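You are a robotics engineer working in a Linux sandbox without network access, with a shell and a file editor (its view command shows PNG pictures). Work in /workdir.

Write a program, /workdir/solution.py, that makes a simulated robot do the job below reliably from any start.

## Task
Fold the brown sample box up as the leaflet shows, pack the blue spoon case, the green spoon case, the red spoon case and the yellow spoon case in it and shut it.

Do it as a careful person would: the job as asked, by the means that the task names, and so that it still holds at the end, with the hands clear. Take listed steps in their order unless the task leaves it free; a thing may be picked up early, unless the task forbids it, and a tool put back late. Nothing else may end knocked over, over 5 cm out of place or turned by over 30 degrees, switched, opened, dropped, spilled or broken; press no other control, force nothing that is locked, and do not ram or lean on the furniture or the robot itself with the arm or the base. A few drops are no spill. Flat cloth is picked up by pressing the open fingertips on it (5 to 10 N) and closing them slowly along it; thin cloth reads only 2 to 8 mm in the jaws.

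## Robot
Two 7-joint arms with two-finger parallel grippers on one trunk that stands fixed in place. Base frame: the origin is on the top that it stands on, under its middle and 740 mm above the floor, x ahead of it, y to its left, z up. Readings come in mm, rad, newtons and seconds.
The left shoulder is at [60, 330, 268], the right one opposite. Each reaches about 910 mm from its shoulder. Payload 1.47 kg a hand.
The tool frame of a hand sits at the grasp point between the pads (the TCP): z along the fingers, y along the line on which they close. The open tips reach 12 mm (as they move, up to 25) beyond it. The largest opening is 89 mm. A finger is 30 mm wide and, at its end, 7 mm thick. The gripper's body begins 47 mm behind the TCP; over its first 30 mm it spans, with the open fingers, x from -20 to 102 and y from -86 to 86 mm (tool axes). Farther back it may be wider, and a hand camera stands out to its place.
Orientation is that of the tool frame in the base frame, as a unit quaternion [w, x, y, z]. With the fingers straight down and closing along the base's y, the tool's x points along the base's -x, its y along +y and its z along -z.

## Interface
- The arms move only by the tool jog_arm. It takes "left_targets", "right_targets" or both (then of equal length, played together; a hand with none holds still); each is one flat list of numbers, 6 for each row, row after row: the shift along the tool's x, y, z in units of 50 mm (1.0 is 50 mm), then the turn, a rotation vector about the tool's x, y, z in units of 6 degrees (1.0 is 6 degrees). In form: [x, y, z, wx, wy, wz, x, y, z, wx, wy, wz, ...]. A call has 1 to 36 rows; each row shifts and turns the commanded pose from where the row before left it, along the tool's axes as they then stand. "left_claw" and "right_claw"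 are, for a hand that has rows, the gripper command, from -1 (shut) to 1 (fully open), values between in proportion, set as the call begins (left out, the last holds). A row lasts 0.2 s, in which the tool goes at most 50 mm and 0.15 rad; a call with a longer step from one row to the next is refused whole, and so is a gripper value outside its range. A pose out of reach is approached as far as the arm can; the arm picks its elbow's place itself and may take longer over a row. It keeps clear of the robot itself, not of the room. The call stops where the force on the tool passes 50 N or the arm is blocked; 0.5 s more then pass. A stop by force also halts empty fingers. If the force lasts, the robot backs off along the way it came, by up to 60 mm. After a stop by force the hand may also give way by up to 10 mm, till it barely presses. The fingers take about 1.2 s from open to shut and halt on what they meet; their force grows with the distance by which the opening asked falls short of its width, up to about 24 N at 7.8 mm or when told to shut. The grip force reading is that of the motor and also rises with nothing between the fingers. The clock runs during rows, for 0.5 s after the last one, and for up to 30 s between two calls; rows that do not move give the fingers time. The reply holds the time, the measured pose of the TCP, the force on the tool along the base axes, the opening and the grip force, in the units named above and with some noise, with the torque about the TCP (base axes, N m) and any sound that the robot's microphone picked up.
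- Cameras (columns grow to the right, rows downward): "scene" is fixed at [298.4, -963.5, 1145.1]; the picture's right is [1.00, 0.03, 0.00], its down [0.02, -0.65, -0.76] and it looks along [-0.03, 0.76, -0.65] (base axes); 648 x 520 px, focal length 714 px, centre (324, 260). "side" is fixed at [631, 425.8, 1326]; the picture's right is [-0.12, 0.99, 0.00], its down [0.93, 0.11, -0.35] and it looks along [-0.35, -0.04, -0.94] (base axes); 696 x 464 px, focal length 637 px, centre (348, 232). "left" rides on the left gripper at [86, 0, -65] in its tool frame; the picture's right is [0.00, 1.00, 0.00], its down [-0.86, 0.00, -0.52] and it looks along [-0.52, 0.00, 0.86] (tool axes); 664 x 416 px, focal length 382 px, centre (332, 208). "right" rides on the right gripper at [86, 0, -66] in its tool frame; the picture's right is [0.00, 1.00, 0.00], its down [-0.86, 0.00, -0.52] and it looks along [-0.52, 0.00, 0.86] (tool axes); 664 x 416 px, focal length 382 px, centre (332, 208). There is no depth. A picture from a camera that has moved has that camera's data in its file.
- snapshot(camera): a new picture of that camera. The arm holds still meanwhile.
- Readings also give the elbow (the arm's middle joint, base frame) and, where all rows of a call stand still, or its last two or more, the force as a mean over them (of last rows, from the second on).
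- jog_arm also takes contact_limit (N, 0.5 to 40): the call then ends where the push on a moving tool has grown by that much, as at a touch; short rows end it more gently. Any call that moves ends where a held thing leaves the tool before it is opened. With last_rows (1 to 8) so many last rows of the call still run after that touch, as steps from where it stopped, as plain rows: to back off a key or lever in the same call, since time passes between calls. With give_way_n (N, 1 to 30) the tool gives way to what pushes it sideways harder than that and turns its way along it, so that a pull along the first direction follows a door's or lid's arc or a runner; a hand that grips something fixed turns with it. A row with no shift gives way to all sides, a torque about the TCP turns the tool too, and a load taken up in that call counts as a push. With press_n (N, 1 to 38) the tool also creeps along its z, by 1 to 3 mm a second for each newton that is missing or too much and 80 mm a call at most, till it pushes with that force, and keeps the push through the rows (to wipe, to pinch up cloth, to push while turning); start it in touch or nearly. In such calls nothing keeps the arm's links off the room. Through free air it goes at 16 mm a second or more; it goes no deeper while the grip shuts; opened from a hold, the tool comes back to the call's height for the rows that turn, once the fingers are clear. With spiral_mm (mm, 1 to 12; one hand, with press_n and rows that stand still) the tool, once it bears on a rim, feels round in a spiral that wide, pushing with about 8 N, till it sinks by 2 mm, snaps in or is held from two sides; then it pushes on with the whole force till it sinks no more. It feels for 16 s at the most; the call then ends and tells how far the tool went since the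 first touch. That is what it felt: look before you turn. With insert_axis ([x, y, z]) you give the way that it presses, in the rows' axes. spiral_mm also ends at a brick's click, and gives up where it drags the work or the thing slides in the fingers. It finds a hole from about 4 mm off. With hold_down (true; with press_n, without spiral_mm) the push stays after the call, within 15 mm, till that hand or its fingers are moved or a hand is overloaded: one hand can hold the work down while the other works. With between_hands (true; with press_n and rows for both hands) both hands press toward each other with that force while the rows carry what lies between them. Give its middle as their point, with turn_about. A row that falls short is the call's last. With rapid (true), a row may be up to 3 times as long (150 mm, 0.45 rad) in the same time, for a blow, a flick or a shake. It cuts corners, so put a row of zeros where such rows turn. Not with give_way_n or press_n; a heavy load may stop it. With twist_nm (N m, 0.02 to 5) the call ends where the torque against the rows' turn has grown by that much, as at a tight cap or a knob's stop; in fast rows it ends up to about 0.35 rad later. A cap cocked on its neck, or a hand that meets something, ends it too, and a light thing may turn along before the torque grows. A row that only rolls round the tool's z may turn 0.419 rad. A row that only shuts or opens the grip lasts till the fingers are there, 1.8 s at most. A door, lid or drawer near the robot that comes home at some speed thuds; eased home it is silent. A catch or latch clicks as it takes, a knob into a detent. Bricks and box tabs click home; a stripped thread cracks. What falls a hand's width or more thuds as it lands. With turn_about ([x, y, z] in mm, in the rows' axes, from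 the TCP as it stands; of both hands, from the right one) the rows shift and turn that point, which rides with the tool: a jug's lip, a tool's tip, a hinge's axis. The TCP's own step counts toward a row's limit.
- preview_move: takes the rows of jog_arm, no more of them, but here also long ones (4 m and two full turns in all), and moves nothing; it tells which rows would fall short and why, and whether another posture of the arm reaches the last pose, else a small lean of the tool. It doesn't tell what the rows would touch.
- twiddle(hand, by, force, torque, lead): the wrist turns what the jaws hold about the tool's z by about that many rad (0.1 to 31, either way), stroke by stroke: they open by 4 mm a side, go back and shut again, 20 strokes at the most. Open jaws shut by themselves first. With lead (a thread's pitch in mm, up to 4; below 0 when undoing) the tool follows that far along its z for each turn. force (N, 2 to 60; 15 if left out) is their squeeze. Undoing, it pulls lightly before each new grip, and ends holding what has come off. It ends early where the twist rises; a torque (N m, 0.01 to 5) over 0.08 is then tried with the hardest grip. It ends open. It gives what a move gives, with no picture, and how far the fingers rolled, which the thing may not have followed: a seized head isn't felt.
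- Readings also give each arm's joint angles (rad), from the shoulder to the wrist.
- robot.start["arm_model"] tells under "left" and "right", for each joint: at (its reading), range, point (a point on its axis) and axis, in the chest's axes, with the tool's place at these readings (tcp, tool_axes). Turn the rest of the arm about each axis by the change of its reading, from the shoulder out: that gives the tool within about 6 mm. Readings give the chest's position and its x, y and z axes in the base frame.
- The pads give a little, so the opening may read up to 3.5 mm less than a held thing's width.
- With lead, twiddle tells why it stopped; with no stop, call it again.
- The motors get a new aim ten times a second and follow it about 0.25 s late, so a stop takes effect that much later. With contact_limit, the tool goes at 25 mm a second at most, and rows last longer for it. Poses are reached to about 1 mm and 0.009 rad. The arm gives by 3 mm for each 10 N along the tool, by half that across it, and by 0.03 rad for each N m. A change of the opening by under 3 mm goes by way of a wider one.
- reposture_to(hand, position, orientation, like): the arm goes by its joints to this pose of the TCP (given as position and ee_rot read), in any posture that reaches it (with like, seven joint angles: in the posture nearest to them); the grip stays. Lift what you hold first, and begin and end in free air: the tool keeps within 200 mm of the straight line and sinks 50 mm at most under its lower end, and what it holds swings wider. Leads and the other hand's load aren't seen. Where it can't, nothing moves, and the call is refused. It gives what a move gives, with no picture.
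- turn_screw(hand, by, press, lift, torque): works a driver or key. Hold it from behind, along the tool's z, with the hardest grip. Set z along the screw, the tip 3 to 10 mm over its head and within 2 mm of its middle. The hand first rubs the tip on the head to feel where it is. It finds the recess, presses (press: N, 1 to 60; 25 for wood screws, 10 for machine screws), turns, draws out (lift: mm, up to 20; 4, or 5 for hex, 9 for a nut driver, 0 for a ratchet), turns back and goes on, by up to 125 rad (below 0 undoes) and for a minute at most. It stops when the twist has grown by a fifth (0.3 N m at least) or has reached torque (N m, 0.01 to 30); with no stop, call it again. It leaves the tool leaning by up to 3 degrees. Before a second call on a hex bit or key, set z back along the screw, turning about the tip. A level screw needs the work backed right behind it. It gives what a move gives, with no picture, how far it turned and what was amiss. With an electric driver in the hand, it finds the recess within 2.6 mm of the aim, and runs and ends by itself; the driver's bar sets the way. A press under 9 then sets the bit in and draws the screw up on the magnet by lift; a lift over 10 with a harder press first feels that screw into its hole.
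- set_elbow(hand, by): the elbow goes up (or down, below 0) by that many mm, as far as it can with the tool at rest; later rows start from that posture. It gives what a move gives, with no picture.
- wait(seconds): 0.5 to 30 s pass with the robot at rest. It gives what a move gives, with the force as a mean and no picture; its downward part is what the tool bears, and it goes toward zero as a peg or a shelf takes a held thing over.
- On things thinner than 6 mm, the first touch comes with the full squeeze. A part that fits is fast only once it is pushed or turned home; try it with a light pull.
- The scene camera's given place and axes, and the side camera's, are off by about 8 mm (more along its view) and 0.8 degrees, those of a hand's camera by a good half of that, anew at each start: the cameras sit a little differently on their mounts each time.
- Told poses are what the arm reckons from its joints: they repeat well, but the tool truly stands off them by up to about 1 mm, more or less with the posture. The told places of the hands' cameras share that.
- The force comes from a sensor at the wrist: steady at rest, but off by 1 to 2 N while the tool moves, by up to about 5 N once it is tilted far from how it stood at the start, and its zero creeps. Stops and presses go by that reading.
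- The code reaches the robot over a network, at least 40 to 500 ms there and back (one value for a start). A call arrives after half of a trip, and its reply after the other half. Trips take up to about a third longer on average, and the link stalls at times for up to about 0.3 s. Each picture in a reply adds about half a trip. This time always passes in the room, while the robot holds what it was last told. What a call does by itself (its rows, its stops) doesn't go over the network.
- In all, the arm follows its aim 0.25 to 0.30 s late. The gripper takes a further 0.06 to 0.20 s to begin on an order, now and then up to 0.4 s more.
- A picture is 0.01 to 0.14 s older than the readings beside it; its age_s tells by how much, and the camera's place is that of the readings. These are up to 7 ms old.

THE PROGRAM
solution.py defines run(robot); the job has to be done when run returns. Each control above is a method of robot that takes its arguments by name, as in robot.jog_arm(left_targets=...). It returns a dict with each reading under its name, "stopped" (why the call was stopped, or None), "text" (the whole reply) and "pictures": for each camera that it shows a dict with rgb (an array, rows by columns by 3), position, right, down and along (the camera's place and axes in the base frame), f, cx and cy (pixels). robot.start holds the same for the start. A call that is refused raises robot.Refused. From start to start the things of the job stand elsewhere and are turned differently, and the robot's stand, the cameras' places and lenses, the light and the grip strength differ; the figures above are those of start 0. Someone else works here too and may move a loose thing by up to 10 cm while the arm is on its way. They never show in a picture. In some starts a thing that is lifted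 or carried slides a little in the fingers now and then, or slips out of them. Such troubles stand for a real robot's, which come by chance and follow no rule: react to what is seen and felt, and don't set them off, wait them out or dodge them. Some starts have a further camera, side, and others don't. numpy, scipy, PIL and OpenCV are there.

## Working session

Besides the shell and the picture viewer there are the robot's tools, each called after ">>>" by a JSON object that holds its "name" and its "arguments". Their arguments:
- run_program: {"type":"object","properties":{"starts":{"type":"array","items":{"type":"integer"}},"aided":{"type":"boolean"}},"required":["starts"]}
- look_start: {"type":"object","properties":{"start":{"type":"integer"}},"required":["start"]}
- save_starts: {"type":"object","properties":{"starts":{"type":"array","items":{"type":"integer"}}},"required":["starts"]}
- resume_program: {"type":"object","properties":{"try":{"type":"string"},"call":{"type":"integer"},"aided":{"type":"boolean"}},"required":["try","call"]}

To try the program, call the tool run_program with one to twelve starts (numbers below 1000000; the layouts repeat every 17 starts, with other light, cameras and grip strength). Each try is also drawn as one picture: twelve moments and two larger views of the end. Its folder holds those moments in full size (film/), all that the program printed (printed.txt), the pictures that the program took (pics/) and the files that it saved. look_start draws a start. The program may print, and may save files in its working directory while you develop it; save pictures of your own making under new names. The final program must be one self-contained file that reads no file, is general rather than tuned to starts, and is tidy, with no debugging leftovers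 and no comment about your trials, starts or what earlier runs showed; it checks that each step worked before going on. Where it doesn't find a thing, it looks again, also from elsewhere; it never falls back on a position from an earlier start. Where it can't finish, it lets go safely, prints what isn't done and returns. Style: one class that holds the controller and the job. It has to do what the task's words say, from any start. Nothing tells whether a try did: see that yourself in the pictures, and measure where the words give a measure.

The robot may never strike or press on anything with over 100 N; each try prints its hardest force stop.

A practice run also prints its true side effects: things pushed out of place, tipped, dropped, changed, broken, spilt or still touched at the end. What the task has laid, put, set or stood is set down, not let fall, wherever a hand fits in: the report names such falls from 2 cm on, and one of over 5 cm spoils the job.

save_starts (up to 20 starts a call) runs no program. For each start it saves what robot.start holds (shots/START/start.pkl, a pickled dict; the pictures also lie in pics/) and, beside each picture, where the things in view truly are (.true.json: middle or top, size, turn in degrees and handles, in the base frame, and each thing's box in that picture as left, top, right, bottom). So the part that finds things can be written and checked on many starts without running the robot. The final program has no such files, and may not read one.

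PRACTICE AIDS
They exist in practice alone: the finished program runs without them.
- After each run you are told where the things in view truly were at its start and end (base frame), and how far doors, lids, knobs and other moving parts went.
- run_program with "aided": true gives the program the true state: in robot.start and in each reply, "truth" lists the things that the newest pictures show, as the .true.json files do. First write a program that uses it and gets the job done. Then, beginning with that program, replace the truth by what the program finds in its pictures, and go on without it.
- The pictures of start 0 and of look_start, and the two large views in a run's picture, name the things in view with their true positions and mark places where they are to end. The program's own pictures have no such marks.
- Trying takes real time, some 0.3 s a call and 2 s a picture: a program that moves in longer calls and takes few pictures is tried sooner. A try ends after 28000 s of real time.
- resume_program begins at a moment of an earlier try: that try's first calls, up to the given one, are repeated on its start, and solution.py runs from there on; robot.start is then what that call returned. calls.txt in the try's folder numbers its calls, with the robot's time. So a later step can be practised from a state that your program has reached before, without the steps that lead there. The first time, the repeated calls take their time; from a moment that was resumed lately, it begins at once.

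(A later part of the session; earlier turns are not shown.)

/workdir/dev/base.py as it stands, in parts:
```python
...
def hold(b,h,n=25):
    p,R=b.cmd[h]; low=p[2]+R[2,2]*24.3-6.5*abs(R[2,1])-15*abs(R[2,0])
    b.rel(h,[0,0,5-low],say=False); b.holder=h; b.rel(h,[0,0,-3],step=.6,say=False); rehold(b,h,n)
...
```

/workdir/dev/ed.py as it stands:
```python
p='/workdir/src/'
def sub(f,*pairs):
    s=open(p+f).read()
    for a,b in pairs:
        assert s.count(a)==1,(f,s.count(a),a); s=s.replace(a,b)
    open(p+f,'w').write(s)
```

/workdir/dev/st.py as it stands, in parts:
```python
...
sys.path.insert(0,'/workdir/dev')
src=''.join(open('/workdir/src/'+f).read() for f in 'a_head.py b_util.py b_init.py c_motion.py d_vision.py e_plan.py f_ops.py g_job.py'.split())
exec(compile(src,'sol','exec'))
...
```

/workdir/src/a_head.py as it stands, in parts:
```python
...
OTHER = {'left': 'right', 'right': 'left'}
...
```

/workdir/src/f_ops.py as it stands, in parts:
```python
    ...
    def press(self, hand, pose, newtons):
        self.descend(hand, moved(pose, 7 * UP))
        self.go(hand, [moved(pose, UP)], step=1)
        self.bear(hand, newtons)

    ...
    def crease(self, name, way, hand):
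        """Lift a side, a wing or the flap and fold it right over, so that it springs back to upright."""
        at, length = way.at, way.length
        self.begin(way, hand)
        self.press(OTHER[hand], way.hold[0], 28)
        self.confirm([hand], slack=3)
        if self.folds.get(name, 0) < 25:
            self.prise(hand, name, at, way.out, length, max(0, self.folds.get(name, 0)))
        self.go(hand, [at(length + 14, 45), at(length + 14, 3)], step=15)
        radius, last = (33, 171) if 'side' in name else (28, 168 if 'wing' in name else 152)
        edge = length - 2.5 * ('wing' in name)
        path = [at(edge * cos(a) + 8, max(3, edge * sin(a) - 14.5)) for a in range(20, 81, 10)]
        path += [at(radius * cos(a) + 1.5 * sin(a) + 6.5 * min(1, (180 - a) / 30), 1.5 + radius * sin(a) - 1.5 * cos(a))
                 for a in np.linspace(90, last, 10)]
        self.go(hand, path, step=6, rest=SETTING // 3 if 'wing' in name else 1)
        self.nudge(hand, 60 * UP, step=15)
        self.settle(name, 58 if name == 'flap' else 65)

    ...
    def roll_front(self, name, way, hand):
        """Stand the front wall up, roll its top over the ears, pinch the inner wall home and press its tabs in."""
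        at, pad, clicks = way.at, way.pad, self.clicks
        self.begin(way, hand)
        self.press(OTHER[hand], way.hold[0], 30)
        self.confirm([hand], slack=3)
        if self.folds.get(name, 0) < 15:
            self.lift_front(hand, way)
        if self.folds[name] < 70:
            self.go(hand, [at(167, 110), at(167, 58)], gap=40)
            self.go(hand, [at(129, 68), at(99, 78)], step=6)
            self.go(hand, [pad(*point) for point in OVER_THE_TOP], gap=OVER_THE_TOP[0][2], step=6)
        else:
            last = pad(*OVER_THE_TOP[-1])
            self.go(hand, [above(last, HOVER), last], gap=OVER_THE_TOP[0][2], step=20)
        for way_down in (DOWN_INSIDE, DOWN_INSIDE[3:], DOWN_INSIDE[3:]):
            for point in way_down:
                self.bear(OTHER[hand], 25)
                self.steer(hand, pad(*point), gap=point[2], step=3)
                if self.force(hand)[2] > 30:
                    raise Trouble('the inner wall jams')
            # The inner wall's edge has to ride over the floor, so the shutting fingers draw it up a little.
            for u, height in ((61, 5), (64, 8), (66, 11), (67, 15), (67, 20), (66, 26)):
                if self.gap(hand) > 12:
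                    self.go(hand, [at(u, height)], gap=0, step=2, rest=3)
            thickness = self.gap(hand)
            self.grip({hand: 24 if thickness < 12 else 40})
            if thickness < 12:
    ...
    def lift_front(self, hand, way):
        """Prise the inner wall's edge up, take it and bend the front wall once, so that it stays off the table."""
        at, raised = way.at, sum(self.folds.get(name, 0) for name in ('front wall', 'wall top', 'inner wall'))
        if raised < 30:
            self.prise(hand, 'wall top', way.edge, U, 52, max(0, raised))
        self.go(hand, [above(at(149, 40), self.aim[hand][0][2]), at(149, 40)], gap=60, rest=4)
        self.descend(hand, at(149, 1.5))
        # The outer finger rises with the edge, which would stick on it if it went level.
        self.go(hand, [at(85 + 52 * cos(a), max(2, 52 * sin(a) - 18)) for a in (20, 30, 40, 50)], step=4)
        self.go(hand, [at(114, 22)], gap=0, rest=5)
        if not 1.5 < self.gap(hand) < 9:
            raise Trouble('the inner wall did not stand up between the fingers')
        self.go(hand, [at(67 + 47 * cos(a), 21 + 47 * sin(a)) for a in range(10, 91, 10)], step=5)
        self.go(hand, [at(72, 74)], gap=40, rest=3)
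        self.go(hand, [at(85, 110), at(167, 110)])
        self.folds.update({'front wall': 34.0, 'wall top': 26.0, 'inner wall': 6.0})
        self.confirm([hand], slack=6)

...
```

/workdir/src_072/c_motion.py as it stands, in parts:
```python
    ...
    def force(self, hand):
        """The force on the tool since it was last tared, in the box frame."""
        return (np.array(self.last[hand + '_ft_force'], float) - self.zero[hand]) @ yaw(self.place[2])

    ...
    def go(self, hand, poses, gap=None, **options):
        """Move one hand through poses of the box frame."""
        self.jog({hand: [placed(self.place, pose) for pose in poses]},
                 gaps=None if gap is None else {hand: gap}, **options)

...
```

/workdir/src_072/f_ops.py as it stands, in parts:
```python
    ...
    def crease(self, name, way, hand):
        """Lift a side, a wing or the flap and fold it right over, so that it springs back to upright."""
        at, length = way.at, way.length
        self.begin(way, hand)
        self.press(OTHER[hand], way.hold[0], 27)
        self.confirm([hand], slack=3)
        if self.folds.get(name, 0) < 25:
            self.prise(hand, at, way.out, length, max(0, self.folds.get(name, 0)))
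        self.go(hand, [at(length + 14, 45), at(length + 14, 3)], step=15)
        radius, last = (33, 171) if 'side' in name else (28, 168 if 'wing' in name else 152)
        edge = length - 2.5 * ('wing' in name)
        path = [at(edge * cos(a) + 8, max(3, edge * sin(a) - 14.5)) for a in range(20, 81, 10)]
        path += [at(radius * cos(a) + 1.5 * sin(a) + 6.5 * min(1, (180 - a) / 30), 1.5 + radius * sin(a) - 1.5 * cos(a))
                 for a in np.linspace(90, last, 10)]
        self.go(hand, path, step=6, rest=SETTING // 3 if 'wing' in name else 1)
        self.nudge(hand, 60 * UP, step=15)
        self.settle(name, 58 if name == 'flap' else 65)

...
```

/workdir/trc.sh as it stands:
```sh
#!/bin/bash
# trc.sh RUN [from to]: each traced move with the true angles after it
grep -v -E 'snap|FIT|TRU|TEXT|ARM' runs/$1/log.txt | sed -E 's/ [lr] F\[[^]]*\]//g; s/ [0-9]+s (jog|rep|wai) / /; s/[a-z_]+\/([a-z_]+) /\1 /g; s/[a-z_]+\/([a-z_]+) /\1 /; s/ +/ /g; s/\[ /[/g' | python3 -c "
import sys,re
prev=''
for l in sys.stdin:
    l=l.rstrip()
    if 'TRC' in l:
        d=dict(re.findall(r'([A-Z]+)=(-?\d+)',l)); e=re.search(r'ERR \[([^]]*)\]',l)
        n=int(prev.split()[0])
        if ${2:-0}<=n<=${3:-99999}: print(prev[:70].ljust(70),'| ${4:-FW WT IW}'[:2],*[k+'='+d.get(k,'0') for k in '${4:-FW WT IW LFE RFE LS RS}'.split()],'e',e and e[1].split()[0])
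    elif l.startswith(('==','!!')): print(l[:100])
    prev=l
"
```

>>> {"name": "resume_program", "arguments": {"try": "072_start42", "call": 337, "aided": true}}

```text
start 42: the program ran to its end; ended at 746 s after 134 calls; force stops 1, the hardest at 50 N; side effects: none; picture: runs/078_start42/film.png
truly, at the start (base frame, mm): brown sample box middle [64.0, -163.0, 2.0], turned -86.0 degrees; blue spoon case middle [104.0, -537.0, 14.0], turned 0.0 degrees; brown sample box inside top [66.0, -163.0, 3.0], turned -86.0 degrees; green spoon case middle [201.0, -542.0, 14.0], turned -5.0 degrees; red spoon case middle [108.0, -463.0, 14.0], turned -7.0 degrees; yellow spoon case middle [206.0, -469.0, 14.0], turned -1.0 degrees; box leaflet middle [492.0, -116.0, 133.0], turned -74.0 degrees; brown sample box lid flap middle [319.0, -145.0, 2.0], turned to 0.0 degrees (shut 90.0, open 0.0); brown sample box left lid wing middle [234.0, -46.0, 2.0], turned to 0.0 degrees (shut 90.0, open 0.0); brown sample box lid middle [239.0, -150.0, 2.0], turned to -0.0 degrees (shut 90.0, open 0.0); brown sample box right lid wing middle [249.0, -254.0, 2.0], turned to 0.0 degrees (shut 90.0, open 0.0); blue t-shirt middle [281.0, -750.0, 22.0], its own corners (two of the hem, then the upper outer ends) [[441.0, -860.0, 40.0], [171.0, -851.0, 34.0], [124.0, -728.0, 20.0], [419.0, -704.0, 36.0]], the middle of its top edge [247.0, -626.0, 44.0], 23% lying open; brown sample box left back ear middle [145.0, -42.0, 2.0], turned to 0.0 degrees (shut 90.0, open 0.0); brown sample box back wall middle [154.0, -157.0, 2.0], turned to -0.0 degrees (shut 90.0, open 0.0); laundry basket middle [285.0, -750.0, 25.0], turned -90.0 degrees; steel tray middle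 [155.0, -503.0, 6.0], turned -3.0 degrees
truly, at the end (base frame, mm): brown sample box middle [327.0, 229.0, 2.0], turned -55.0 degrees; brown sample box inside top [328.0, 230.0, 3.0], turned -55.0 degrees; green spoon case middle [201.0, -542.0, 14.0], turned -5.0 degrees; yellow spoon case middle [206.0, -469.0, 14.0], turned -1.0 degrees; brown sample box wall top middle [275.0, 192.0, 49.0], turned to 87.9 degrees (shut 90.0, open 0.0); brown sample box inner wall middle [278.0, 195.0, 26.0], turned to 91.2 degrees (shut 90.0, open 0.0); brown sample box front wall middle [272.0, 190.0, 25.0], turned to 89.4 degrees (shut 90.0, open 0.0); brown sample box right front ear middle [311.0, 141.0, 25.0], turned to 89.6 degrees (shut 90.0, open 0.0); brown sample box left back ear middle [344.0, 321.0, 26.0], turned to 82.7 degrees (shut 90.0, open 0.0); brown sample box left side middle [274.0, 304.0, 25.0], turned to 89.1 degrees (shut 90.0, open 0.0); brown sample box right side middle [380.0, 154.0, 25.0], turned to 89.1 degrees (shut 90.0, open 0.0); brown sample box left front ear middle [239.0, 244.0, 25.0], turned to 89.6 degrees (shut 90.0, open 0.0); brown sample box back wall middle [401.0, 281.0, 2.0], turned to -0.1 degrees (shut 90.0, open 0.0); brown sample box right back ear middle [416.0, 211.0, 26.0], turned to 91.8 degrees (shut 90.0, open 0.0); brown sample box lid middle [471.0, 330.0, 2.0], turned to -0.1 degrees (shut 90.0, open 0.0); brown sample box left lid wing middle [413.0, 417.0, 2.0], turned to 0.4 degrees (shut 90.0, open 0.0)
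truly, parts that move: brown sample box lid flap turns from 90 (shut) to 0 (open) degrees: 0 at the start, 0 to 0 on the way, 0 at the end; brown sample box left lid wing turns from 90 (shut) to 0 (open) degrees: 0 at the start, 0 to 0.4 on the way, 0.4 at the end; brown sample box lid turns from 90 (shut) to 0 (open) degrees: -0 at the start, -0.2 to -0 on the way, -0.1 at the end; brown sample box right lid wing turns from 90 (shut) to 0 (open) degrees: 0 at the start, 0 to 0.2 on the way, 0.2 at the end; brown sample box left back ear turns from 90 (shut) to 0 (open) degrees: 0 at the start, 0 to 91.1 on the way, 82.7 at the end; brown sample box back wall turns from 90 (shut) to 0 (open) degrees: -0 at the start, -0.1 to 2.7 on the way, -0.1 at the end; brown sample box right back ear turns from 90 (shut) to 0 (open) degrees: 92 at the start, 91.8 to 92 on the way, 91.8 at the end; brown sample box left side turns from 90 (shut) to 0 (open) degrees: 79.7 at the start, 75.4 to 90.1 on the way, 89.1 at the end
Trying the front wall again: stopped in row 2 (left hand): the force on the tool passed its limit at 50 N (the readings are from after the stop); the commanded pose is now the measured one.
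stopped
```

```bash
cd /workdir; ./trc.sh 078_start42; grep -E 'FIT|TRU' runs/078_start42/log.txt | cut -c1-150
```

```text
== STEP front wall call 338 try 0 t 584 real 2 mem 162
352 grip L [-58. -126.9 133.4] F[0.1 -0.2 -0.1] g0.0 R [32.7 91.1 269. |  FW=0 WT=0 IW=0 LFE=77 RFE=75 LS=80 RS=78 e -0.6
354 travel R [179.5 14.7 125.2] F[0.1 -0.2 -0.3] g0.0                  |  FW=0 WT=0 IW=0 LFE=77 RFE=75 LS=80 RS=78 e -0.6
356 travel L [-31.2 -47.4 124.6] F[-0.2 -0.2 -0.4] g0.0                |  FW=0 WT=0 IW=0 LFE=77 RFE=75 LS=80 RS=78 e -0.6
384 lift_front R [148.5 30.4 64.5] F[-0.1 0.1 0.4] g59.6               |  FW=0 WT=11 IW=3 LFE=77 RFE=75 LS=80 RS=78 e 0.
386 descend                                                            |  FW=0 WT=11 IW=3 LFE=77 RFE=75 LS=80 RS=78 e 0.
388 descend R [148.3 30.1 26.1] F[-0.1 -0.2 -0.3] g59.6                |  FW=0 WT=11 IW=3 LFE=77 RFE=75 LS=80 RS=78 e 0.
390 lift_front R [121.6 29.7 46.3] F[6.9 -0.1 2.4] g61.2               |  FW=0 WT=32 IW=15 LFE=77 RFE=75 LS=80 RS=78 e 0.
392 lift_front R [114.3 29.8 47. ] F[2.7 -0.1 1.3] g2.8                |  FW=10 WT=63 IW=17 LFE=77 RFE=75 LS=80 RS=78 e 0.
394 lift_front R [68.8 30.8 91.3] F[3.8 1.5 -7.6] g3.2                 |  FW=83 WT=10 IW=-5 LFE=87 RFE=87 LS=75 RS=73 e 0.3
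396 lift_front R [68.8 30.6 94.4] F[0.9 0.1 0.2] g40.0 stopped in row  |  FW=59 WT=33 IW=3 LFE=80 RFE=78 LS=76 RS=73 e 0.3
!! TROUBLE front wall stopped in row 2 (left hand): the force on the tool passed its limit at 50 N (
== STEP front wall call 406 try 1 t 681 real 159 mem 206
407 grip L [-33. -47.3 268.8] F[-0.1 0.3 0.2] g0.0 R [69. 29.6 269.5]  |  FW=39 WT=30 IW=3 LFE=77 RFE=76 LS=76 RS=73 e 0.1
409 travel R [179.6 14.7 125.6] F[0.1 -0.1 -0.1] g0.0                  |  FW=39 WT=30 IW=3 LFE=77 RFE=76 LS=76 RS=73 e 0.1
411 travel L [-31.5 -48.1 125. ] F[-0.2 0.1 -0.2] g0.0                 |  FW=39 WT=30 IW=3 LFE=77 RFE=76 LS=76 RS=73 e 0.1
422 roll_front R [166.8 30.3 81.9] F[-0.1 -0.4 -0.2] g40.0             |  FW=39 WT=30 IW=3 LFE=77 RFE=76 LS=77 RS=73 e 1.
424 roll_front R [99.1 30.6 101.5] F[1.4 0.2 -0.2] g39.6               |  FW=72 WT=37 IW=4 LFE=84 RFE=83 LS=77 RS=71 e 1.
426 roll_front R [78. 29.7 72.2] F[0.7 1.1 5.8] g62.4                  |  FW=84 WT=61 IW=11 LFE=96 RFE=103 LS=80 RS=75 e 1.8
428 steer R [72.4 29.9 73.6] F[0.6 0. 5.5] g51.2                       |  FW=84 WT=65 IW=12 LFE=97 RFE=104 LS=81 RS=78 e 1.8
430 steer R [65.9 29.8 72.8] F[0. 0.4 6.7] g41.6                       |  FW=86 WT=70 IW=12 LFE=100 RFE=108 LS=83 RS=81 e 1.8
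432 steer R [62.1 29.8 65.8] F[-0.9 -0.5 6. ] g41.6                    |  FW=87 WT=86 IW=12 LFE=96 RFE=104 LS=89 RS=89 e 1.8
434 steer R [52.2 30.2 63.3] F[-2.6 -0.2 11.8] g41.6                   |  FW=90 WT=89 IW=14 LFE=97 RFE=104 LS=90 RS=92 e 1.8
436 steer R [46.9 30. 62.7] F[-6.2 -1. 13.4] g42.8                     |  FW=90 WT=89 IW=16 LFE=93 RFE=103 LS=89 RS=92 e 1.8
438 steer R [54.4 30.6 52.7] F[-2.2 0. 2. ] g34.0 stopped in row 3 (ri |  FW=88 WT=92 IW=42 LFE=90 RFE=90 LS=90 RS=90 e 0.4
440 steer L [-33.1 -49. 26.1] F[7. -3.1 27. ] g0.0 R [60.3 30.7 45.6]  |  FW=88 WT=97 IW=54 LFE=90 RFE=90 LS=90 RS=90 e 0.4
442 steer R [55.2 29.1 39. ] F[-2. -0.1 3.2] g29.5                     |  FW=88 WT=97 IW=55 LFE=90 RFE=90 LS=90 RS=90 e 0.4
444 steer R [55.4 29.4 31.6] F[-1.5 0.1 4. ] g29.5                     |  FW=89 WT=97 IW=60 LFE=90 RFE=90 LS=90 RS=90 e 0.4
446 roll_front R [61.4 29.8 31.7] F[-0.7 1.7 7.1] g9.2                 |  FW=90 WT=71 IW=109 LFE=90 RFE=90 LS=88 RS=88 e 1.8
448 grip R [61.3 29.7 31.8] F[0.2 0.2 0. ] g23.9                       |  FW=90 WT=76 IW=102 LFE=90 RFE=90 LS=88 RS=88 e 1.8
450 let_go R [62.8 29.4 37.6] F[0.2 0.1 -0.2] g23.9                    |  FW=90 WT=77 IW=102 LFE=90 RFE=90 LS=89 RS=89 e 1.8
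452 rise R [62.7 29.7 122.5] F[0.2 0.1 -0.3] g23.9                     |  FW=90 WT=77 IW=102 LFE=90 RFE=90 LS=89 RS=89 e 1.8
454 grip R [62.8 29.6 123.3] F[0. 0.2 0.2] g0.0                        |  FW=90 WT=78 IW=101 LFE=90 RFE=90 LS=89 RS=89 e 1.8
466 let_go L [-33.6 -47.6 27.2] F[-0. 1.5 2.5] g0.0 R [63. 29.2 74.4]  |  FW=90 WT=88 IW=91 LFE=91 RFE=91 LS=89 RS=89 e 0.4
468 rise L [-32.7 -48.8 124.5] F[0.1 -0.2 0.1] g0.0 R [65. 30.2 123.5] |  FW=89 WT=88 IW=91 LFE=90 RFE=90 LS=89 RS=89 e 0.4
== STEP left wing call 471 try 0 t 746 real 282 mem 206
  FIT 1.00 [263.9 304.8 174.1] FL=70 LS=79 LFE=80 LBE=90 RS=75 RFE=80 RBE=90
  TRU ERR [0.8 2.3 0.1] tilt 0 LBE=91 RFE=75 RS=72 LS=80 LFE=77 RBE=92
  FIT 0.87 [319.3 226.2 214.2] FL=70 LS=81 LFE=80 LBE=90 RS=79 RFE=80 RBE=90
  TRU ERR [-0.6  1.3  0.2] tilt 0 LBE=91 RFE=75 RS=78 LS=80 LFE=77 RBE=92
  FIT 0.94 [318.6 225.8 214.1] FL=70 LS=82 LFE=80 LBE=90 RS=77 RFE=80 RBE=90
  TRU ERR [0.1 1.3 0.1] tilt 0 LBE=91 RFE=75 RS=78 LS=80 LFE=77 RBE=92
  FIT 1.00 [318.8 226.8 214.2] FL=70 LS=86 LFE=80 LBE=90 RS=77 RFE=80 RBE=90
  TRU ERR [-0.5  0.6 -0.8] tilt 0 LBE=88 RFE=75 RS=78 LS=82 LFE=77 RBE=92
  FIT 1.00 [324.7 229.  215.1] FL=70 LS=84 LFE=80 LBE=90 RS=77 RFE=80 RBE=90 WT=14
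  TRU ERR [0.  1.3 0.1] tilt 0 LBE=88 RFE=75 RS=78 LS=80 LFE=77 RBE=92 WT=11 IW=3
  FIT 0.92 [325.5 228.3 215.5] FL=71 LS=78 LFE=80 LBE=90 RS=74 RFE=80 RBE=90 WT=28 FW=37 IW=9
  TRU ERR [ 0.1  0.9 -0.5] tilt 0 LBE=83 RFE=76 RS=73 LS=76 LFE=77 RBE=92 FW=39 WT=30 IW=3
  FIT 0.88 [326.1 228.1 215.3] FL=71 LS=78 LFE=80 LBE=90 RS=73 RFE=80 RBE=90 WT=30 FW=39 IW=3
  TRU ERR [-0.4  1.4 -0.7] tilt 0 LBE=83 RFE=76 RS=73 LS=76 LFE=77 RBE=92 FW=39 WT=30 IW=3
  FIT 0.85 [326.7 226.2 214.9] FL=71 LS=76 LFE=80 LBE=90 RS=73 RFE=80 RBE=90 WT=29 FW=40 IW=2
  TRU ERR [ 0.1  3.3 -1.1] tilt 0 LBE=83 RFE=76 RS=73 LS=77 LFE=77 RBE=92 FW=39 WT=30 IW=3
  FIT 1.00 [326.9 228.5 215.3] FL=71 LS=90 LFE=90 LBE=90 RS=90 RFE=90 RBE=90 WT=90 FW=90 IW=90
  TRU ERR [0.4 0.4 0.3] tilt 0 LBE=83 RFE=90 RS=89 LS=89 LFE=90 RBE=92 FW=90 WT=78 IW=101
  FIT 0.94 [327.1 227.9 214.9] FL=71 LS=90 LFE=90 LBE=90 RS=90 RFE=90 RBE=90 WT=90 FW=90 IW=90
  TRU ERR [ 0.5  1.  -0.1] tilt 0 LBE=83 RFE=90 RS=89 LS=89 LFE=90 RBE=92 FW=89 WT=88 IW=91
```

```bash
cd /workdir; awk '$1>=358 && $1<=402' runs/078_start42/log.txt | grep -v snap | cut -c1-260; grep -A4 TROUBLE runs/078_start42/log.txt | cut -c1-600
```

```text
360 617s jog roll_front/press/descend L [-31.9 -47.5 124.7] F[-0.1 -0.1 -0.4] g0.0 
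361 622s jog roll_front/press/descend L [-30.1 -47.7  33.2] F[0.1 0.1 0.5] g0.0 
362 624s jog roll_front/press L [-30.7 -47.3  27.5] F[0.1 0.5 3. ] g0.0 
363 625s jog roll_front/press/bear L [-31.  -47.3  26.9] F[ 4.3  1.  12.6] g0.0 
364 627s jog roll_front/press/bear L [-31.3 -47.3  26.5] F[ 8.1 -1.1 25. ] g0.0 
365 628s jog roll_front/press/bear L [-31.5 -47.2  26.4] F[ 8.8 -1.7 28.4] g0.0 
367 629s jog prise/catch_edge/descend l F[ 8.4 -1.7 28.1] R [177.3  15.4 124.2] F[ 0.2 -0.4 -0.2] g0.0 
368 634s jog prise/catch_edge/descend l F[ 6.2 -2.2 27.5] R [177.3  15.1  29. ] F[0.1 0.1 0.1] g0.0 
369 636s jog lift_front/prise/catch_edge l F[ 6.  -2.2 27.3] R [177.   14.9  24.6] F[-0.   0.1  2.2] g0.0 
370 638s jog lift_front/prise/catch_edge l F[ 5.7 -2.2 27.3] R [171.8  14.5  24.7] F[ 1.9 -0.4  3.3] g0.0 
371 639s jog lift_front/prise/catch_edge l F[ 5.5 -2.3 26.8] R [170.5  14.4  24.6] F[3.9 1.2 5.3] g0.0 
372 641s jog lift_front/prise/catch_edge l F[ 4.8 -2.2 26.8] R [169.5  14.5  24.6] F[8.6 0.9 6.7] g0.0 
373 643s jog lift_front/prise/catch_edge l F[ 4.1 -2.5 26.4] R [169.   14.5  24.6] F[10.4  1.8  8.1] g0.0 
374 644s jog lift_front/prise/catch_edge l F[ 3.5 -2.9 26.3] R [168.7  14.5  24.9] F[9.9 1.5 7.6] g0.0 
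375 645s jog lift_front/prise/catch_edge l F[ 3.2 -3.  26. ] R [168.3  14.6  24.9] F[10.4  1.6  7.9] g0.0 
376 646s jog lift_front/prise/catch_edge l F[ 2.7 -3.  26. ] R [168.   14.8  24.6] F[10.6  1.3  8. ] g0.0 
377 647s jog roll_front/lift_front/prise l F[ 1.1 -2.6 24.8] R [166.3  15.9  28.3] F[ 7.9  1.8 -0.1] g0.0 
378 649s jog roll_front/lift_front/prise l F[-0.3 -3.3 24.3] R [163.9  16.3  38.1] F[9.3 2.1 0.9] g0.0 
379 651s jog roll_front/lift_front/prise l F[-2.7 -3.6 23.2] R [158.4  16.6  49.4] F[12.8  3.9  3. ] g0.0 
380 652s jog roll_front/lift_front/prise l F[-3.  -3.9 23. ] R [145.8  16.4  63.3] F[8.7 3.6 5. ] g0.0 
381 653s jog roll_front/lift_front/prise l F[-2.9 -3.9 23.1] R [151.2  15.7  72.9] F[-0.2  0.5  0.4] g0.0 
382 654s jog roll_front/lift_front/prise l F[-2.9 -3.7 22.9] R [179.1  15.3 125.2] F[-0.1 -0.1  0.3] g0.0 
384 657s jog roll_front/lift_front l F[-2.7 -3.3 22.9] R [148.5  30.4  64.5] F[-0.1  0.1  0.4] g59.6 
386 658s jog roll_front/lift_front/descend l F[-2.6 -3.  23. ] 
388 661s jog roll_front/lift_front/descend l F[-2.7 -3.1 22.7] R [148.3  30.1  26.1] F[-0.1 -0.2 -0.3] g59.6 
390 664s jog roll_front/lift_front l F[-2.9 -2.7 22.6] R [121.6  29.7  46.3] F[ 6.9 -0.1  2.4] g61.2 
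392 666s jog roll_front/lift_front l F[-2.9 -2.6 22.6] R [114.3  29.8  47. ] F[ 2.7 -0.1  1.3] g2.8 
394 670s jog roll_front/lift_front l F[-0.8 -1.6 28. ] R [68.8 30.8 91.3] F[ 3.8  1.5 -7.6] g3.2 
396 672s jog roll_front/lift_front R [68.8 30.6 94.4] F[0.9 0.1 0.2] g40.0 stopped in row 2 (left hand): the force on the tool passed its limit at 50 N (the readings are from after the stop); the commanded pose is now the measured one
398 674s jog recover/withdraw/grip R [68.8 30.7 94.4] F[ 0.5  0.2 -0.2] g56.0 
399 674s jog recover/withdraw/let_go R [ 69.1  30.7 103.9] F[ 0.6  0.  -0.6] g56.0 
400 675s jog withdraw/let_go/rise R [ 68.9  30.5 124.9] F[-0.3 -0.3  0. ] g56.0 
401 676s jog recover/withdraw/let_go L [-32.8 -45.7  35.7] F[-0.7  0.5  0.1] g0.0 
402 678s jog withdraw/let_go/rise L [-32.8 -46.1 124.2] F[0.1 0.4 0.3] g0.0 
!! TROUBLE front wall stopped in row 2 (left hand): the force on the tool passed its limit at 50 N (the readings are from after the stop); the commanded pose is now the measured one
   TEXT left joints allow a turn about the tool's z of: [5.061, -1.047] | right joints allow a turn about the tool's z of: [1.047, -5.76] | stops so far: 1, the hardest at 50 N | stopped in row 2 (left hand): the force on the tool passed its limit at 50 N (the readings are from after the stop); the commanded pose is now the measured one
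   ARM left [323.3 283.7  27.4] x [-0.6  0.8 -0. ] q [ 0.  -0.1  0.   2.8  0.3  0.6  2. ] el [ 89.9 326.  564.1] model el [ 90.5 327.3 564.1]
   ARM right [286.  164.4  94.4] x [ 0.6 -0.8  0. ] q [ 1.1  0.4  0.   1.9 -0.   0.8  2.1] el [ 128.2 -181.1  517. ] model el [ 127.9 -181.4  516.8]
398 674s jog recover/withdraw/grip R [68.8 30.7 94.4] F[ 0.5  0.2 -0.2] g56.0 
```

```bash
cd /workdir; cat > /tmp/e2.py <<'EOF'
exec(open('dev/ed.py').read())
sub('f_ops.py',
("self.press(OTHER[hand], way.hold[0], 28)","self.press(OTHER[hand], way.hold[0], 27)"),
("self.press(OTHER[hand], way.hold[0], 30)","self.press(OTHER[hand], way.hold[0], 27)"),
("if self.force(hand)[2] > 30:","if self.force(hand)[2] > 35:"),
("for a in range(10, 91, 10)], step=5)\n        self.go(hand, [at(72, 74)], gap=40, rest=3)",
 "for a in range(10, 91, 10)] + [at(73, 62)], step=5)\n        self.go(hand, [at(75, 74)], gap=40, rest=3)"),
)
EOF
python /tmp/e2.py; grep -h 'TROUBLE' runs/0[6-7]*/log.txt | sed -E 's/[0-9]+/N/g; s/(left|right) //g' | cut -c1-110 | sort | uniq -c | sort -rn | head -50; grep -l -E 'left the tool' runs/07[0-2]*/log.txt | wc -l; grep -h 'left the tool' runs/0[6-7]*/log.txt | grep -E 'carry|take|pack' | cut -c1-220 | head
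```

```text
     33 !! TROUBLE front wall the front wall is N mm thick
     23 !! TROUBLE side there is no place for the box where the side can be reached
     16 !! TROUBLE front wall stopped in row N (hand): the force on the tool passed its limit at N N (the readings are
     15 !! TROUBLE front wall the inner wall did not stand up between the fingers
     15 !! TROUBLE front wall stopped in row N (hand): the force on the tool changed by as much as was asked; the comm
     12 !! TROUBLE side stopped in row N (hand): the force on the tool changed by as much as was asked; the commanded 
     11 !! TROUBLE back wall the back wall stands at only N degrees
      8 !! TROUBLE back ear there is no place for the box where the back ear can be reached
      7 !! TROUBLE lid the lid jams at N degrees
      7 !! TROUBLE back wall the hand has not got the card
      6 !! TROUBLE lid stopped in row N (hand): the force on the tool passed its limit at N N (the readings are from a
      5 !! TROUBLE lid the hand has not got the card
      5 !! TROUBLE lid the box is not where it was
      5 !! TROUBLE front wall the hand stayed N mm short of its aim
      5 !! TROUBLE front wall the front wall stands at only N degrees
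      5 !! TROUBLE front wall the edge slips off the fingers
      4 !! TROUBLE red the red case is not where it was
      4 !! TROUBLE front wall the hand finds nothing to press on
      4 !! TROUBLE back wall stopped in row N (hand): the force on the tool changed by as much as was asked; the comma
      3 !! TROUBLE side stopped in row N (hand): the force on the tool passed its limit at N N (the readings are from 
      3 !! TROUBLE green the green case is not in the fingers
      3 !! TROUBLE blue stopped in row N (hand): the force on the tool changed by as much as was asked; the commanded 
      2 !! TROUBLE wing there is no place for the box where the wing can be reached
      2 !! TROUBLE wing the wing stands at only N degrees
      2 !! TROUBLE lid the hand finds nothing to press on
      2 !! TROUBLE green the green case is not where it was
      2 !! TROUBLE front wall the box is not where it was
      2 !! TROUBLE front ear the box is not where it was
      2 !! TROUBLE blue the blue case is not where it was
      2 !! TROUBLE back wall stopped in row N (hand): the force on the tool passed its limit at N N (the readings are 
      1 !! TROUBLE yellow the yellow case is not where it was
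      1 !! TROUBLE red the hand stayed N mm short of its aim
      1 !! TROUBLE lid the lid stands at only N degrees
      1 !! TROUBLE lid the box is nowhere to be seen
      1 !! TROUBLE green the green case has moved
      1 !! TROUBLE green stopped (hand): the held thing the tool; the commanded pose is now the measured one
      1 !! TROUBLE front ear the front ear stands at only N degrees
      1 !! TROUBLE front ear stopped in row N (hand): the force on the tool changed by as much as was asked; the comma
      1 !! TROUBLE flap stopped in row N (hand): the force on the tool changed by as much as was asked; the commanded 
      1 !! TROUBLE blue stopped (hand): the held thing the tool; the commanded pose is now the measured one
      1 !! TROUBLE back wall the box is not where it was
      1 !! TROUBLE back wall stopped (hand): the force on the tool passed its limit at N N (the readings are from afte
      1 !! TROUBLE back ear the hand has not got the card
27
653 1101s rep pack/travel L [ 421.3 -183.6  124.8] F[ 0.1 -0.3 -0.2] g0.0 stopped (left hand): the held thing left the tool; the commanded pose is now the measured one
494 971s rep pack/carry/travel L [535.2 -44.3 125.2] F[-0.3 -0.1  0.2] g0.0 stopped (left hand): the held thing left the tool; the commanded pose is now the measured one
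```

```bash
cd /workdir; grep -l 'stopped (left hand): the held thing' runs/0[6-7]*/log.txt | while read f; do echo $f; n=$(grep -n 'stopped (left hand): the held thing' $f | head -1 | cut -d: -f1); sed -n "$((n-6)),$((n+45))p" $f | grep -v -E 'snap|FIT|TRU|TEXT|ARM' | cut -c1-190; done; grep -h 'green case is not in' -B14 runs/072_start46/log.txt | cut -c1-170
```

```text
runs/066_start4/log.txt
  CASE green [256.1 419.1  84. ] 0.73 true ([257.0, 419.0, 14.0], 84.0, 0)
649 1094s jog pack L [ 419.8 -188.    61.9] F[ 0.1 -0.1 -0.2] g52.0 
650 1096s jog pack L [ 421.3 -184.    32.3] F[0.1 0.1 0.1] g52.0 
651 1099s jog pack/grip L [ 421.1 -184.    32.2] F[-0.1  0.1  0.2] g37.5 
652 1100s jog pack/rise L [ 421.1 -183.4  124.8] F[ 0.1 -0.3 -0.6] g10.5 
653 1101s rep pack/travel L [ 421.3 -183.6  124.8] F[ 0.1 -0.3 -0.2] g0.0 stopped (left hand): the held thing left the tool; the commanded pose is now the measured one
!! TROUBLE green stopped (left hand): the held thing left the tool; the commanded pose is now the measured one
654 1102s jog locate/overlook L [ 421.2 -182.9  269.8] F[-0.2 -0.2 -0.6] g0.0 
655 1103s jog locate/overlook R [-220.8    0.4  198.2] F[-0.1  0.1 -0.3] g0.0 
== STEP green call 657 try 1 t 1103 real 1934
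658 1106s rep find_cases/travel L [ 200.3 -148.1  270.5] F[-0.2 -0.3  0.1] g0.0 
  CASE green None 0.38 true ([253.0, 418.0, 14.0], 79.0, 0)
660 1110s rep find_cases/travel L [169.6 -85.  270.2] F[-0.2 -0.6 -0.6] g0.0 
  CASE green [253.4 419.2  78. ] 0.70 true ([253.0, 418.0, 14.0], 79.0, 0)
662 1114s rep pack/travel L [ 415.5 -186.8  125.3] F[-0.1  0.  -0.6] g0.0 
663 1117s jog pack/grip L [ 415.6 -186.7  125.1] F[-0.2 -0.  -0.4] g52.5 
  CASE green [252.5 417.4  78. ] 0.73 true ([253.0, 418.0, 14.0], 79.0, 0)
665 1119s jog pack L [ 418.4 -177.1   61.7] F[-0.  -0.1 -0.7] g52.5 
666 1121s jog pack L [ 420.9 -174.5   32.4] F[-0.1 -0.5 -0.4] g52.5 
667 1123s jog pack/grip L [ 420.9 -174.2   32.3] F[ 0.3 -0.5 -0.2] g37.5 
668 1124s jog pack/rise L [ 420.4 -173.8  125.7] F[-0.4 -0.5 -1.2] g37.5 
669 1127s rep pack/travel L [ 258.9 -148.4  124.5] F[ 0.1 -0.9 -0.6] g37.5 
670 1129s rep pack/travel L [ 22.4 -41.9 125.1] F[-0.3 -0.5 -0.9] g37.5 
672 1130s jog pack/set_down L [ 23.8 -42.3 124.8] F[-0.2 -0.2 -0.7] g37.5 
673 1135s jog pack/set_down L [ 22.7 -42.1  33.1] F[ 0.1 -0.8  0.5] g37.5 stopped in row 19 (left hand): the force on the tool changed by as much as was asked; the commanded pose now lies on
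674 1136s jog pack/set_down/grip L [ 22.8 -42.   33. ] F[ 0.1 -0.4  0. ] g45.2 
675 1138s jog pack/rise L [ 23.  -42.6 125.6] F[-0.1 -0.5 -0.3] g45.2 
  CASE green [249.4  -5.9  18. ] 0.48 true ([252.0, -4.0, 13.0], -161.0, 0)
== STEP red call 676 try 0 t 1138 real 1976
677 1141s jog pack/grip L [ 22.9 -42.6 125.1] F[-0.3 -0.4 -0.8] g0.0 R [-221.6   -0.9  197.9] F[-0.2  0.1  0.4] g0.0 
678 1144s rep pack/travel L [ 423.5 -102.1  124.9] F[-0.2 -0.5 -0.3] g0.0 
679 1147s jog pack/grip L [ 423.2 -102.1  124.8] F[-0.2 -0.6 -0.4] g52.5 
  CASE red None 0.00 true ([177.0, 326.0, 14.0], 82.0, 0)
!! TROUBLE red the red case is not where it was
681 1148s jog locate/overlook L [ 423.5 -101.8  270.2] F[-0.3 -0.6 -0.3] g52.5 
682 1149s jog locate/overlook 
runs/071_start21/log.txt
  CASE blue [250.8 322.9  90. ] 0.84 true ([251.0, 322.0, 14.0], 89.0, 0)
490 963s jog pack/carry/take L [535.4 -48.4  61.5] F[-0.4 -0.3  0.1] g51.5 
491 966s jog pack/carry/take L [534.9 -44.3  31.7] F[-0.  -0.5  0.3] g51.5 
492 968s jog carry/take/grip L [535.1 -44.6  31.8] F[-0.1 -0.5  0.5] g37.4 
493 970s jog pack/carry/rise L [535.3 -44.1 125.3] F[-0.1 -0.7  0.3] g22.3 
494 971s rep pack/carry/travel L [535.2 -44.3 125.2] F[-0.3 -0.1  0.2] g0.0 stopped (left hand): the held thing left the tool; the commanded pose is now the measured one
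!! TROUBLE blue stopped (left hand): the held thing left the tool; the commanded pose is now the measured one
495 972s jog recover/locate/overlook L [535.5 -44.4 173.8] F[ 0.1 -0.4  0.1] g0.0 
496 974s jog recover/locate/overlook R [-223.6  -31.8  270.2] F[ 0.1  0.4 -0.1] g0.0 
== STEP blue call 498 try 1 t 974 real 1691
499 978s rep find_cases/travel L [457.7 -86.2 270. ] F[-0.1 -0.3  0.2] g0.0 
  CASE blue [242.9 323.7  90. ] 0.66 true ([245.0, 322.0, 14.0], 90.0, 0)
501 982s rep carry/take/travel L [779.4  -6.6 249.8] F[-0.2 -0.4  0.5] g0.0 
502 984s rep carry/take/travel R [  42.  -174.5  124.7] F[-0.1  0.  -0.1] g0.0 
503 988s rep carry/take/travel R [534.6 -51.5 125.5] F[ 0.1 -0.   0. ] g0.0 
504 990s jog carry/take/grip R [534.6 -51.5 125.4] F[ 0.2  0.1 -0.3] g51.8 
  CASE blue [244.6 321.8  90. ] 0.83 true ([245.0, 322.0, 14.0], 90.0, 0)
506 994s jog pack/carry/take R [533.3 -44.5  63.2] F[-0.  -0.1  0.2] g51.8 
507 996s jog pack/carry/take R [533.8 -40.2  32.4] F[ 0.1  0.2 -0.1] g51.8 
508 999s jog carry/take/grip R [534.  -40.3  32.5] F[-0.1  0.1  0.5] g37.4 
509 1001s jog pack/carry/rise R [533.7 -40.1 124.8] F[-0.3  0.3 -0.3] g37.4 
510 1004s rep pack/carry/travel R [ 22.6 -42.  124.7] F[ 0.3  0.3 -0.2] g37.4 
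512 1006s jog pack/carry/set_down R [ 23.3 -41.6 124.6] F[ 0.2 -0.  -0.2] g37.4 
513 1011s jog pack/carry/set_down R [ 23.2 -42.4  33.6] F[0.2 0.2 0. ] g37.1 stopped in row 19 (right hand): the force on the tool changed by as much as was asked; the commanded pose now lie
514 1013s jog carry/set_down/grip R [ 23.2 -42.4  33.7] F[-0.1  0.4  0.1] g44.6 
515 1014s jog pack/carry/rise R [ 23.  -41.8 125.3] F[ 0.1  0.2 -0.4] g44.6 
  CASE blue [ 291.1 -183.5    6. ] 0.56 true ([291.0, -184.0, 13.0], 5.0, 0)
== STEP green call 516 try 0 t 1014 real 1749
517 1018s jog carry/take/grip L [778.4 -10.5 249.8] F[ 0.2 -0.3  0.1] g0.0 R [ 23.  -41.9 125. ] F[0.  0.3 0. ] g0.0 
518 1022s rep carry/take/travel R [579.8 -65.  124.8] F[ 0.2 -0.4 -0.4] g0.0 
519 1025s jog carry/take/grip R [579.6 -65.1 125. ] F[ 0.2 -0.3 -0.4] g51.8 
  CASE green [256.8 414.1  84. ] 0.58 true ([257.0, 419.0, 14.0], 84.0, 0)
521 1028s jog pack/carry/take R [601.8 -62.2  62.7] F[0.2 0.1 0. ] g51.8 
522 1030s jog pack/carry/take R [616.5 -60.8  36.5] F[ 0.5 -0.   0. ] g51.8 
523 1033s jog carry/take/grip R [616.2 -60.8  36.1] F[ 0.2 -0.  -0.1] g0.0 
524 1036s jog carry/take/grip R [616.2 -60.8  36. ] F[ 0.3  0.1 -0.1] g51.8 
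!! TROUBLE green the green case is not in the fingers
559 944s jog carry/set_down/grip L [-28.  -41.9  31.8] F[ 0.1 -0.1 -0.1] g43.9 
560 945s jog pack/carry/rise L [-28.  -42.  124.9] F[-0.1 -0.3  0. ] g43.9 
561 snap left pack/snap
  CASE blue [352.  285.9   6. ] 0.49 true ([351.0, 286.0, 13.0], -173.0, 0)
== STEP green call 561 try 0 t 945 real 1657 mem 534
562 948s jog carry/take/grip L [-28.1 -42.3 124.7] F[-0.1 -0.3 -0.2] g0.0 R [-448.2  -45.   249.9] F[-0.   0.6 -0.2] g0.0 
563 952s rep carry/take/travel L [-460.5  168.   124.6] F[ 0.  -0.5  0. ] g0.0 
564 954s jog carry/take/grip L [-460.3  167.9  124.7] F[-0.1 -0.3  0.1] g51.6 
565 snap left carry/take/snap
  CASE green [ 198.1 -170.2   78. ] 0.43 true ([199.0, -170.0, 14.0], -102.0, 0)
566 956s jog pack/carry/take L [-461.2  167.5   63.1] F[-0.2 -0.3  0.2] g51.6 
567 958s jog pack/carry/take L [-461.2  167.    32.9] F[ 0.1 -0.4 -0.2] g51.6 
568 961s jog carry/take/grip L [-461.   167.    32.5] F[ 0.1 -0.1 -0.1] g0.0 
569 963s jog carry/take/grip L [-461.   167.    32.5] F[-0.1 -0.2  0. ] g52.4 
!! TROUBLE green the green case is not in the fingers
```

```bash
cd /workdir; sed -n 215,400p src/d_vision.py; awk 'length>120 {print FILENAME": "FNR": "length}' src/*.py
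```

```text
            for angle in range(0, 180, 3):
                corners = spread((*middle[:2], angle), CASE_CORNERS)
                whole, spoon = (self.raster([self.cast(eye, points - eye, 13.0)[:, :2]], middle[:2] - 55, (111, 111), 1.0)
                                for points in (corners, middle + (corners - middle) * (.3, .2, 0) + 6 * UP))
                outline = slopes(cv2.GaussianBlur(np.float32(whole), (0, 0), .8))
                score = sum(match(edge[..., k], outline[..., k]) for k in (0, 1)) / norm(outline).sum()
                score *= np.clip(5 * match(seen, whole / whole.sum() - .5 * spoon / spoon.sum()), 0, 1)
                if score.max() > best[0]:
                    best = score.max(), np.r_[plane[np.unravel_index(score.argmax(), score.shape)][:2], angle]
        return best

    def spot_cases(self, shots, colours):
        """Note where these cases are and give those that were seen; in its known place a case may be pale with glare."""
        seen = set()
        for colour in colours:
            for strength in (1.0, .35)[:1 + (colour in self.cases)]:
                score, place = max((self.sight_case(shot, colour, strength) for shot in shots), key=lambda s: s[0])
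                known = score > .15 and colour in self.cases and abs(wrap(place - self.cases[colour], 180)).max() < 7
                if known or score * strength > .42:
                    self.cases[colour] = place
                    seen.add(colour)
                    break
        return seen

    # ------------------------------------------------------------------ mapping the room

    def depth(self, first, second):
        """Points on the edges that two pictures of one camera, a step apart, both show."""
        (eye, turn), (other_eye, other_turn) = self.camera(first), self.camera(second)
        across = unit(other_eye - eye)
        common = axes(turn[:, 2] - across * dot(turn[:, 2], across), across)
        size = first.hidden.shape[::-1] if abs(dot(across, turn[:, 0])) > .7 else first.hidden.shape
        lens, level_lens = (np.array([[first.f, 0, x], [0, first.f, y], [0, 0, 1]])
                            for x, y in (first.centre, np.divide(size, 2)))
        warps = [level_lens @ common.T @ own @ np.linalg.inv(lens) for own in (turn, other_turn)]
        greys = [cv2.warpPerspective(cv2.GaussianBlur(cv2.cvtColor(shot.rgb, cv2.COLOR_RGB2GRAY), (0, 0), .9), warp, size,
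                                     borderMode=cv2.BORDER_REPLICATE) for shot, warp in zip((first, second), warps)]
        matcher = cv2.StereoSGBM_create(0, 160, 7, P1=200, P2=800, disp12MaxDiff=1, preFilterCap=63,
                                        uniquenessRatio=25, speckleWindowSize=60, speckleRange=1)
        shifts = matcher.compute(*(np.pad(grey, ((0, 0), (160, 0)), 'edge') for grey in greys))[:, 160:] / 16
        slope_x, slope_y = (abs(cv2.Sobel(greys[0], cv2.CV_32F, *order)) / 8 for order in ((1, 0), (0, 1)))
        hidden, other_hidden = (cv2.warpPerspective(np.uint8(shot.hidden), warp, size, borderValue=1)
                                for shot, warp in zip((first, second), warps))
        rows, columns = np.nonzero((shifts > 20) & (slope_x > 2.2) & (slope_x > .6 * slope_y) & (hidden == 0))
        matched = np.int32(columns - shifts[rows, columns])
        keep = (matched > 6) & (other_hidden[rows, np.maximum(matched, 0)] == 0)
        rows, columns = rows[keep], columns[keep]
        rays = np.c_[columns, rows, np.ones(len(rows))] @ np.linalg.inv(level_lens).T @ common.T
        points = eye + rays * (first.f * norm(other_eye - eye) / shifts[rows, columns])[:, None]
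        return points[(points[:, 2] > -12) & (norm(points - eye) < 700)]

    def robot_parts(self):
        """Points that fill the pole between the arms, its foot and its bracket."""
        points = grid(np.arange(-80, 81, CELL), np.arange(-50, 51, CELL), np.arange(0, 450, CELL)).reshape(-1, 3)
        x, y, z = points.T
        return points[(np.hypot(x, y) < np.where(z < 70, 50, 25)) | ((abs(y) < 35) & (z > 60) & (z < 110))]

    def chart(self, points, inside):
        """Make the fields of distance from things and from where a wall might stand."""
        def distances(solids):
            cells = np.round((solids - MAP_CORNER) / CELL).astype(int)
            empty = np.ones(MAP_SHAPE, bool)
            empty[tuple(cells[np.all((cells >= 0) & (cells < MAP_SHAPE), axis=1)].T)] = False
            return ndimage.distance_transform_edt(empty, CELL)

        self.inside = np.concatenate([self.inside, inside])
        walls = ConvexHull(self.inside[:, :2]).equations
        ground = MAP_CORNER[:2] + CELL * grid(*map(range, MAP_SHAPE[:2]))
        within = -(ground @ walls[:, :2].T + walls[:, 2]).max(-1)
        self.things = points
        self.field = np.minimum(distances(np.concatenate([points, self.robot_parts()])), within[..., None])
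        self.ground = np.minimum(cKDTree(points[:, :2]).query(ground)[0], np.maximum(within, 28 + within / 10))

    @staticmethod
    def discs(middles, radii):
        return (np.asarray(middles)[:, None] + heading(np.arange(0, 360, 15)) * np.reshape(radii, (-1, 1, 1))).reshape(-1, 3)

    def table_edges(self, points):
        """Long lines at the table's height with the robot and the box on one side: half-planes, and points on them."""
        stands = np.array([self.place, *self.shoulder.values(), *self.cases.values()])[:, :2]
        cells = np.unique(np.round(points[:, :2] / 6), axis=0) * 6
        lines, ends = [], []
        for _ in range(8):
            normals = heading(np.arange(0, 180, .5))[:, :2]
            votes = np.array([np.histogram(cells @ normal, 800, (-1600, 1600))[0] for normal in normals])
            votes = ndimage.convolve1d(votes, [1, 2, 1], axis=1)
            turn, step = np.unravel_index(votes.argmax(), votes.shape)
            normal, offset = normals[turn], step * 4.0 - 1598
            on = abs(cells @ normal - offset) < 9
            along = normal[::-1] * (1, -1)
            marks = 20 * np.unique(np.round(cells[on] @ along / 20))
            cells = cells[~on]
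            unbroken = marks[:-7][marks[7:] - marks[:-7] == 140]
            sides = np.sign(offset - stands @ normal)
            if len(unbroken) and np.ptp(marks) >= 260 and abs(sides.sum()) == len(sides):
                lines.append(np.r_[-normal, offset] * sides[0])
                ends += [np.r_[normal * offset + along * mark, 0] for mark in (unbroken[0], unbroken[-1] + 140)]
        return np.reshape(lines, (-1, 3)), np.reshape(ends, (-1, 3))

    def map_room(self, triples):
        """Sort what the stereo pictures show into the robot, the box, the table's edges and other things."""
        clouds = []
        for middle, *others in triples:
            points = np.concatenate([self.depth(middle, other) for other in others])
            off = np.min([(norm(points[:, None] - balls) - RADII).min(1) for balls in middle.balls.values()], axis=0)
            clouds.append(points[off > 25])
        points = np.concatenate(clouds)
        points = points[self.off_robot(points) > 12]
        corner, size = self.place[:2] - 500, (500, 500)
        outline = [spread(self.place, corners)[:, :2] for corners in panels(self.folds).values()]
        on_box = cv2.dilate(self.raster(outline, corner, size, 2.0), np.ones((9, 9)))
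        points = points[on_box[tuple(np.clip((points[:, :2] - corner) / 2, 0, 499).astype(int).T)] == 0]
        cells, index, counts = np.unique(np.round(points / 6), axis=0, return_inverse=True, return_counts=True)
        points = np.stack([np.bincount(index.ravel(), column) for column in points.T], -1) / counts[:, None]
        crowd = np.array([counts[near].sum() for near in cKDTree(points).query_ball_point(points, 18)])
        extent = cKDTree(points).query_ball_point(points, 40, return_length=True)
        tall = (points[:, 2] > 9) & (crowd > 60) & (extent > 25)
        alone = cKDTree(np.r_[points[tall, :2], [[0, 0]]]).query(points[:, :2])[0] > 14
        self.table, ends = self.table_edges(points[alone & (points[:, 2] < 9)])
        things = points[tall | ~alone & (crowd > 60) & (abs(points[:, 2] - 8) < 12)]
        things = things[(self.support(things) > 12) | (things[:, 2] > 20)]
        things[:, 2] = np.maximum(things[:, 2], 0)
        tree = cKDTree(things[:, :2])
        _, groups = connected_components(tree.sparse_distance_matrix(tree, 15))
        things = things[np.isin(groups, groups[self.off_robot(things) > np.where(things[:, 2] > 30, 75, 130)])]
        unseen = things[things[:, 2] > 100, None] + UP * np.arange(20, 360, 20)[:, None]
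        work = np.r_[spread(self.place, edges(self.folds)), np.reshape(list(self.cases.values()), (-1, 3))]
        self.chart(np.r_[things, unseen.reshape(-1, 3)], np.r_[things, ends, self.discs(work, 150)])

    def support(self, points):
        """How far points lie inside the table's edges."""
        return (points[..., :2] @ self.table[:, :2].T + self.table[:, 2]).min(-1, initial=999)

    # ------------------------------------------------------------------ looking round

    def lookouts(self, hand, targets):
        """Free poses to look down from, and which of the targets each shows."""
        spots = grid(np.arange(0, 520, 50), np.arange(-700, 701, 50), [LOOKOUT]).reshape(-1, 3)
        turns = np.array([axes(-UP, heading(angle)) for angle in range(0, 360, 30)])
        points, turns = np.repeat(spots, len(turns), 0), np.tile(turns, (len(spots), 1, 1))
        free = np.min([self.room(hand, points + turns @ step, turns) for step in (0 * U, *STEREO_STEPS)], axis=0) > 10
        points, turns = points[free], turns[free]
        eyes = points + turns @ CAMERA_PLACE
        sight = targets - eyes[:, None]
        local = sight @ (turns @ CAMERA_AXES)
        right, down = np.moveaxis(local[..., :2] / np.maximum(local[..., 2:], 1), -1, 0)
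        shown = (abs(right) < .72) & (down > -.42) & (down < np.where(abs(right) < .25, .08, .4))
        for foot in (*self.shoulder.values(), 0 * U):
            flat, off = sight[..., :2], foot[:2] - eyes[:, None, :2]
            nearest = flat * np.clip(dot(off, flat) / np.maximum(dot(flat, flat), 1), 0, 1)[..., None]
            shown &= norm(nearest - off) > FOOT_RADIUS
        return list(zip(points, turns)), shown

    def views(self, targets, hands=HANDS, again=.1):
        """Go to one lookout after the other, each the best for what is least seen yet; yields the hand."""
        options = [(hand, pose, shown) for hand in hands for pose, shown in zip(*self.lookouts(hand, targets))]
        weights = np.ones((len(options), len(targets)))
        shown = np.array([option[2] for option in options]).reshape(weights.shape)
        sides = np.array([option[1][1][:, 0] for option in options])
        for _ in range(min(len(options), 16)):
            far = np.array([norm(pose[0] - self.aim[hand][0]) for hand, pose, _ in options])
            best = int(np.argmax((weights * shown).sum(1) * (1 - far / 4000)))
            hand, pose, seen = options[best]
            gain = (weights[best] * seen).mean()
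            alike = (1 + sides @ sides[best]) / 2
            weights[:, seen] *= (again + (1 - again) * again * (1 - alike))[:, None]
            try:
                self.travel({hand: pose})
            except Trouble:
                weights[best] = 0
                continue
            yield hand, gain

    def stereo(self, hand):
        """Three pictures of a hand's camera: from where it is and from a step along each of its picture's axes."""
        start, shots = self.aim[hand], [self.snap(hand)]
        for step in STEREO_STEPS:
            self.jog({hand: [moved(start, start[1] @ step)]}, rest=1)
            shots.append(self.snap(hand))
        return shots
src/c_motion.py: 190: 125
src/d_vision.py: 148: 122
src/d_vision.py: 158: 128
src/d_vision.py: 159: 128
src/d_vision.py: 165: 121
src/d_vision.py: 166: 127
src/d_vision.py: 171: 124
src/d_vision.py: 203: 124
src/d_vision.py: 217: 122
src/d_vision.py: 227: 121
src/d_vision.py: 250: 122
src/d_vision.py: 290: 125
src/e_plan.py: 71: 123
src/e_plan.py: 119: 130
src/e_plan.py: 121: 123
src/e_plan.py: 128: 122
src/e_plan.py: 133: 129
src/e_plan.py: 142: 122
src/e_plan.py: 148: 124
src/e_plan.py: 217: 124
src/f_ops.py: 308: 122
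src/f_ops.py: 337: 122
src/g_job.py: 98: 123
```

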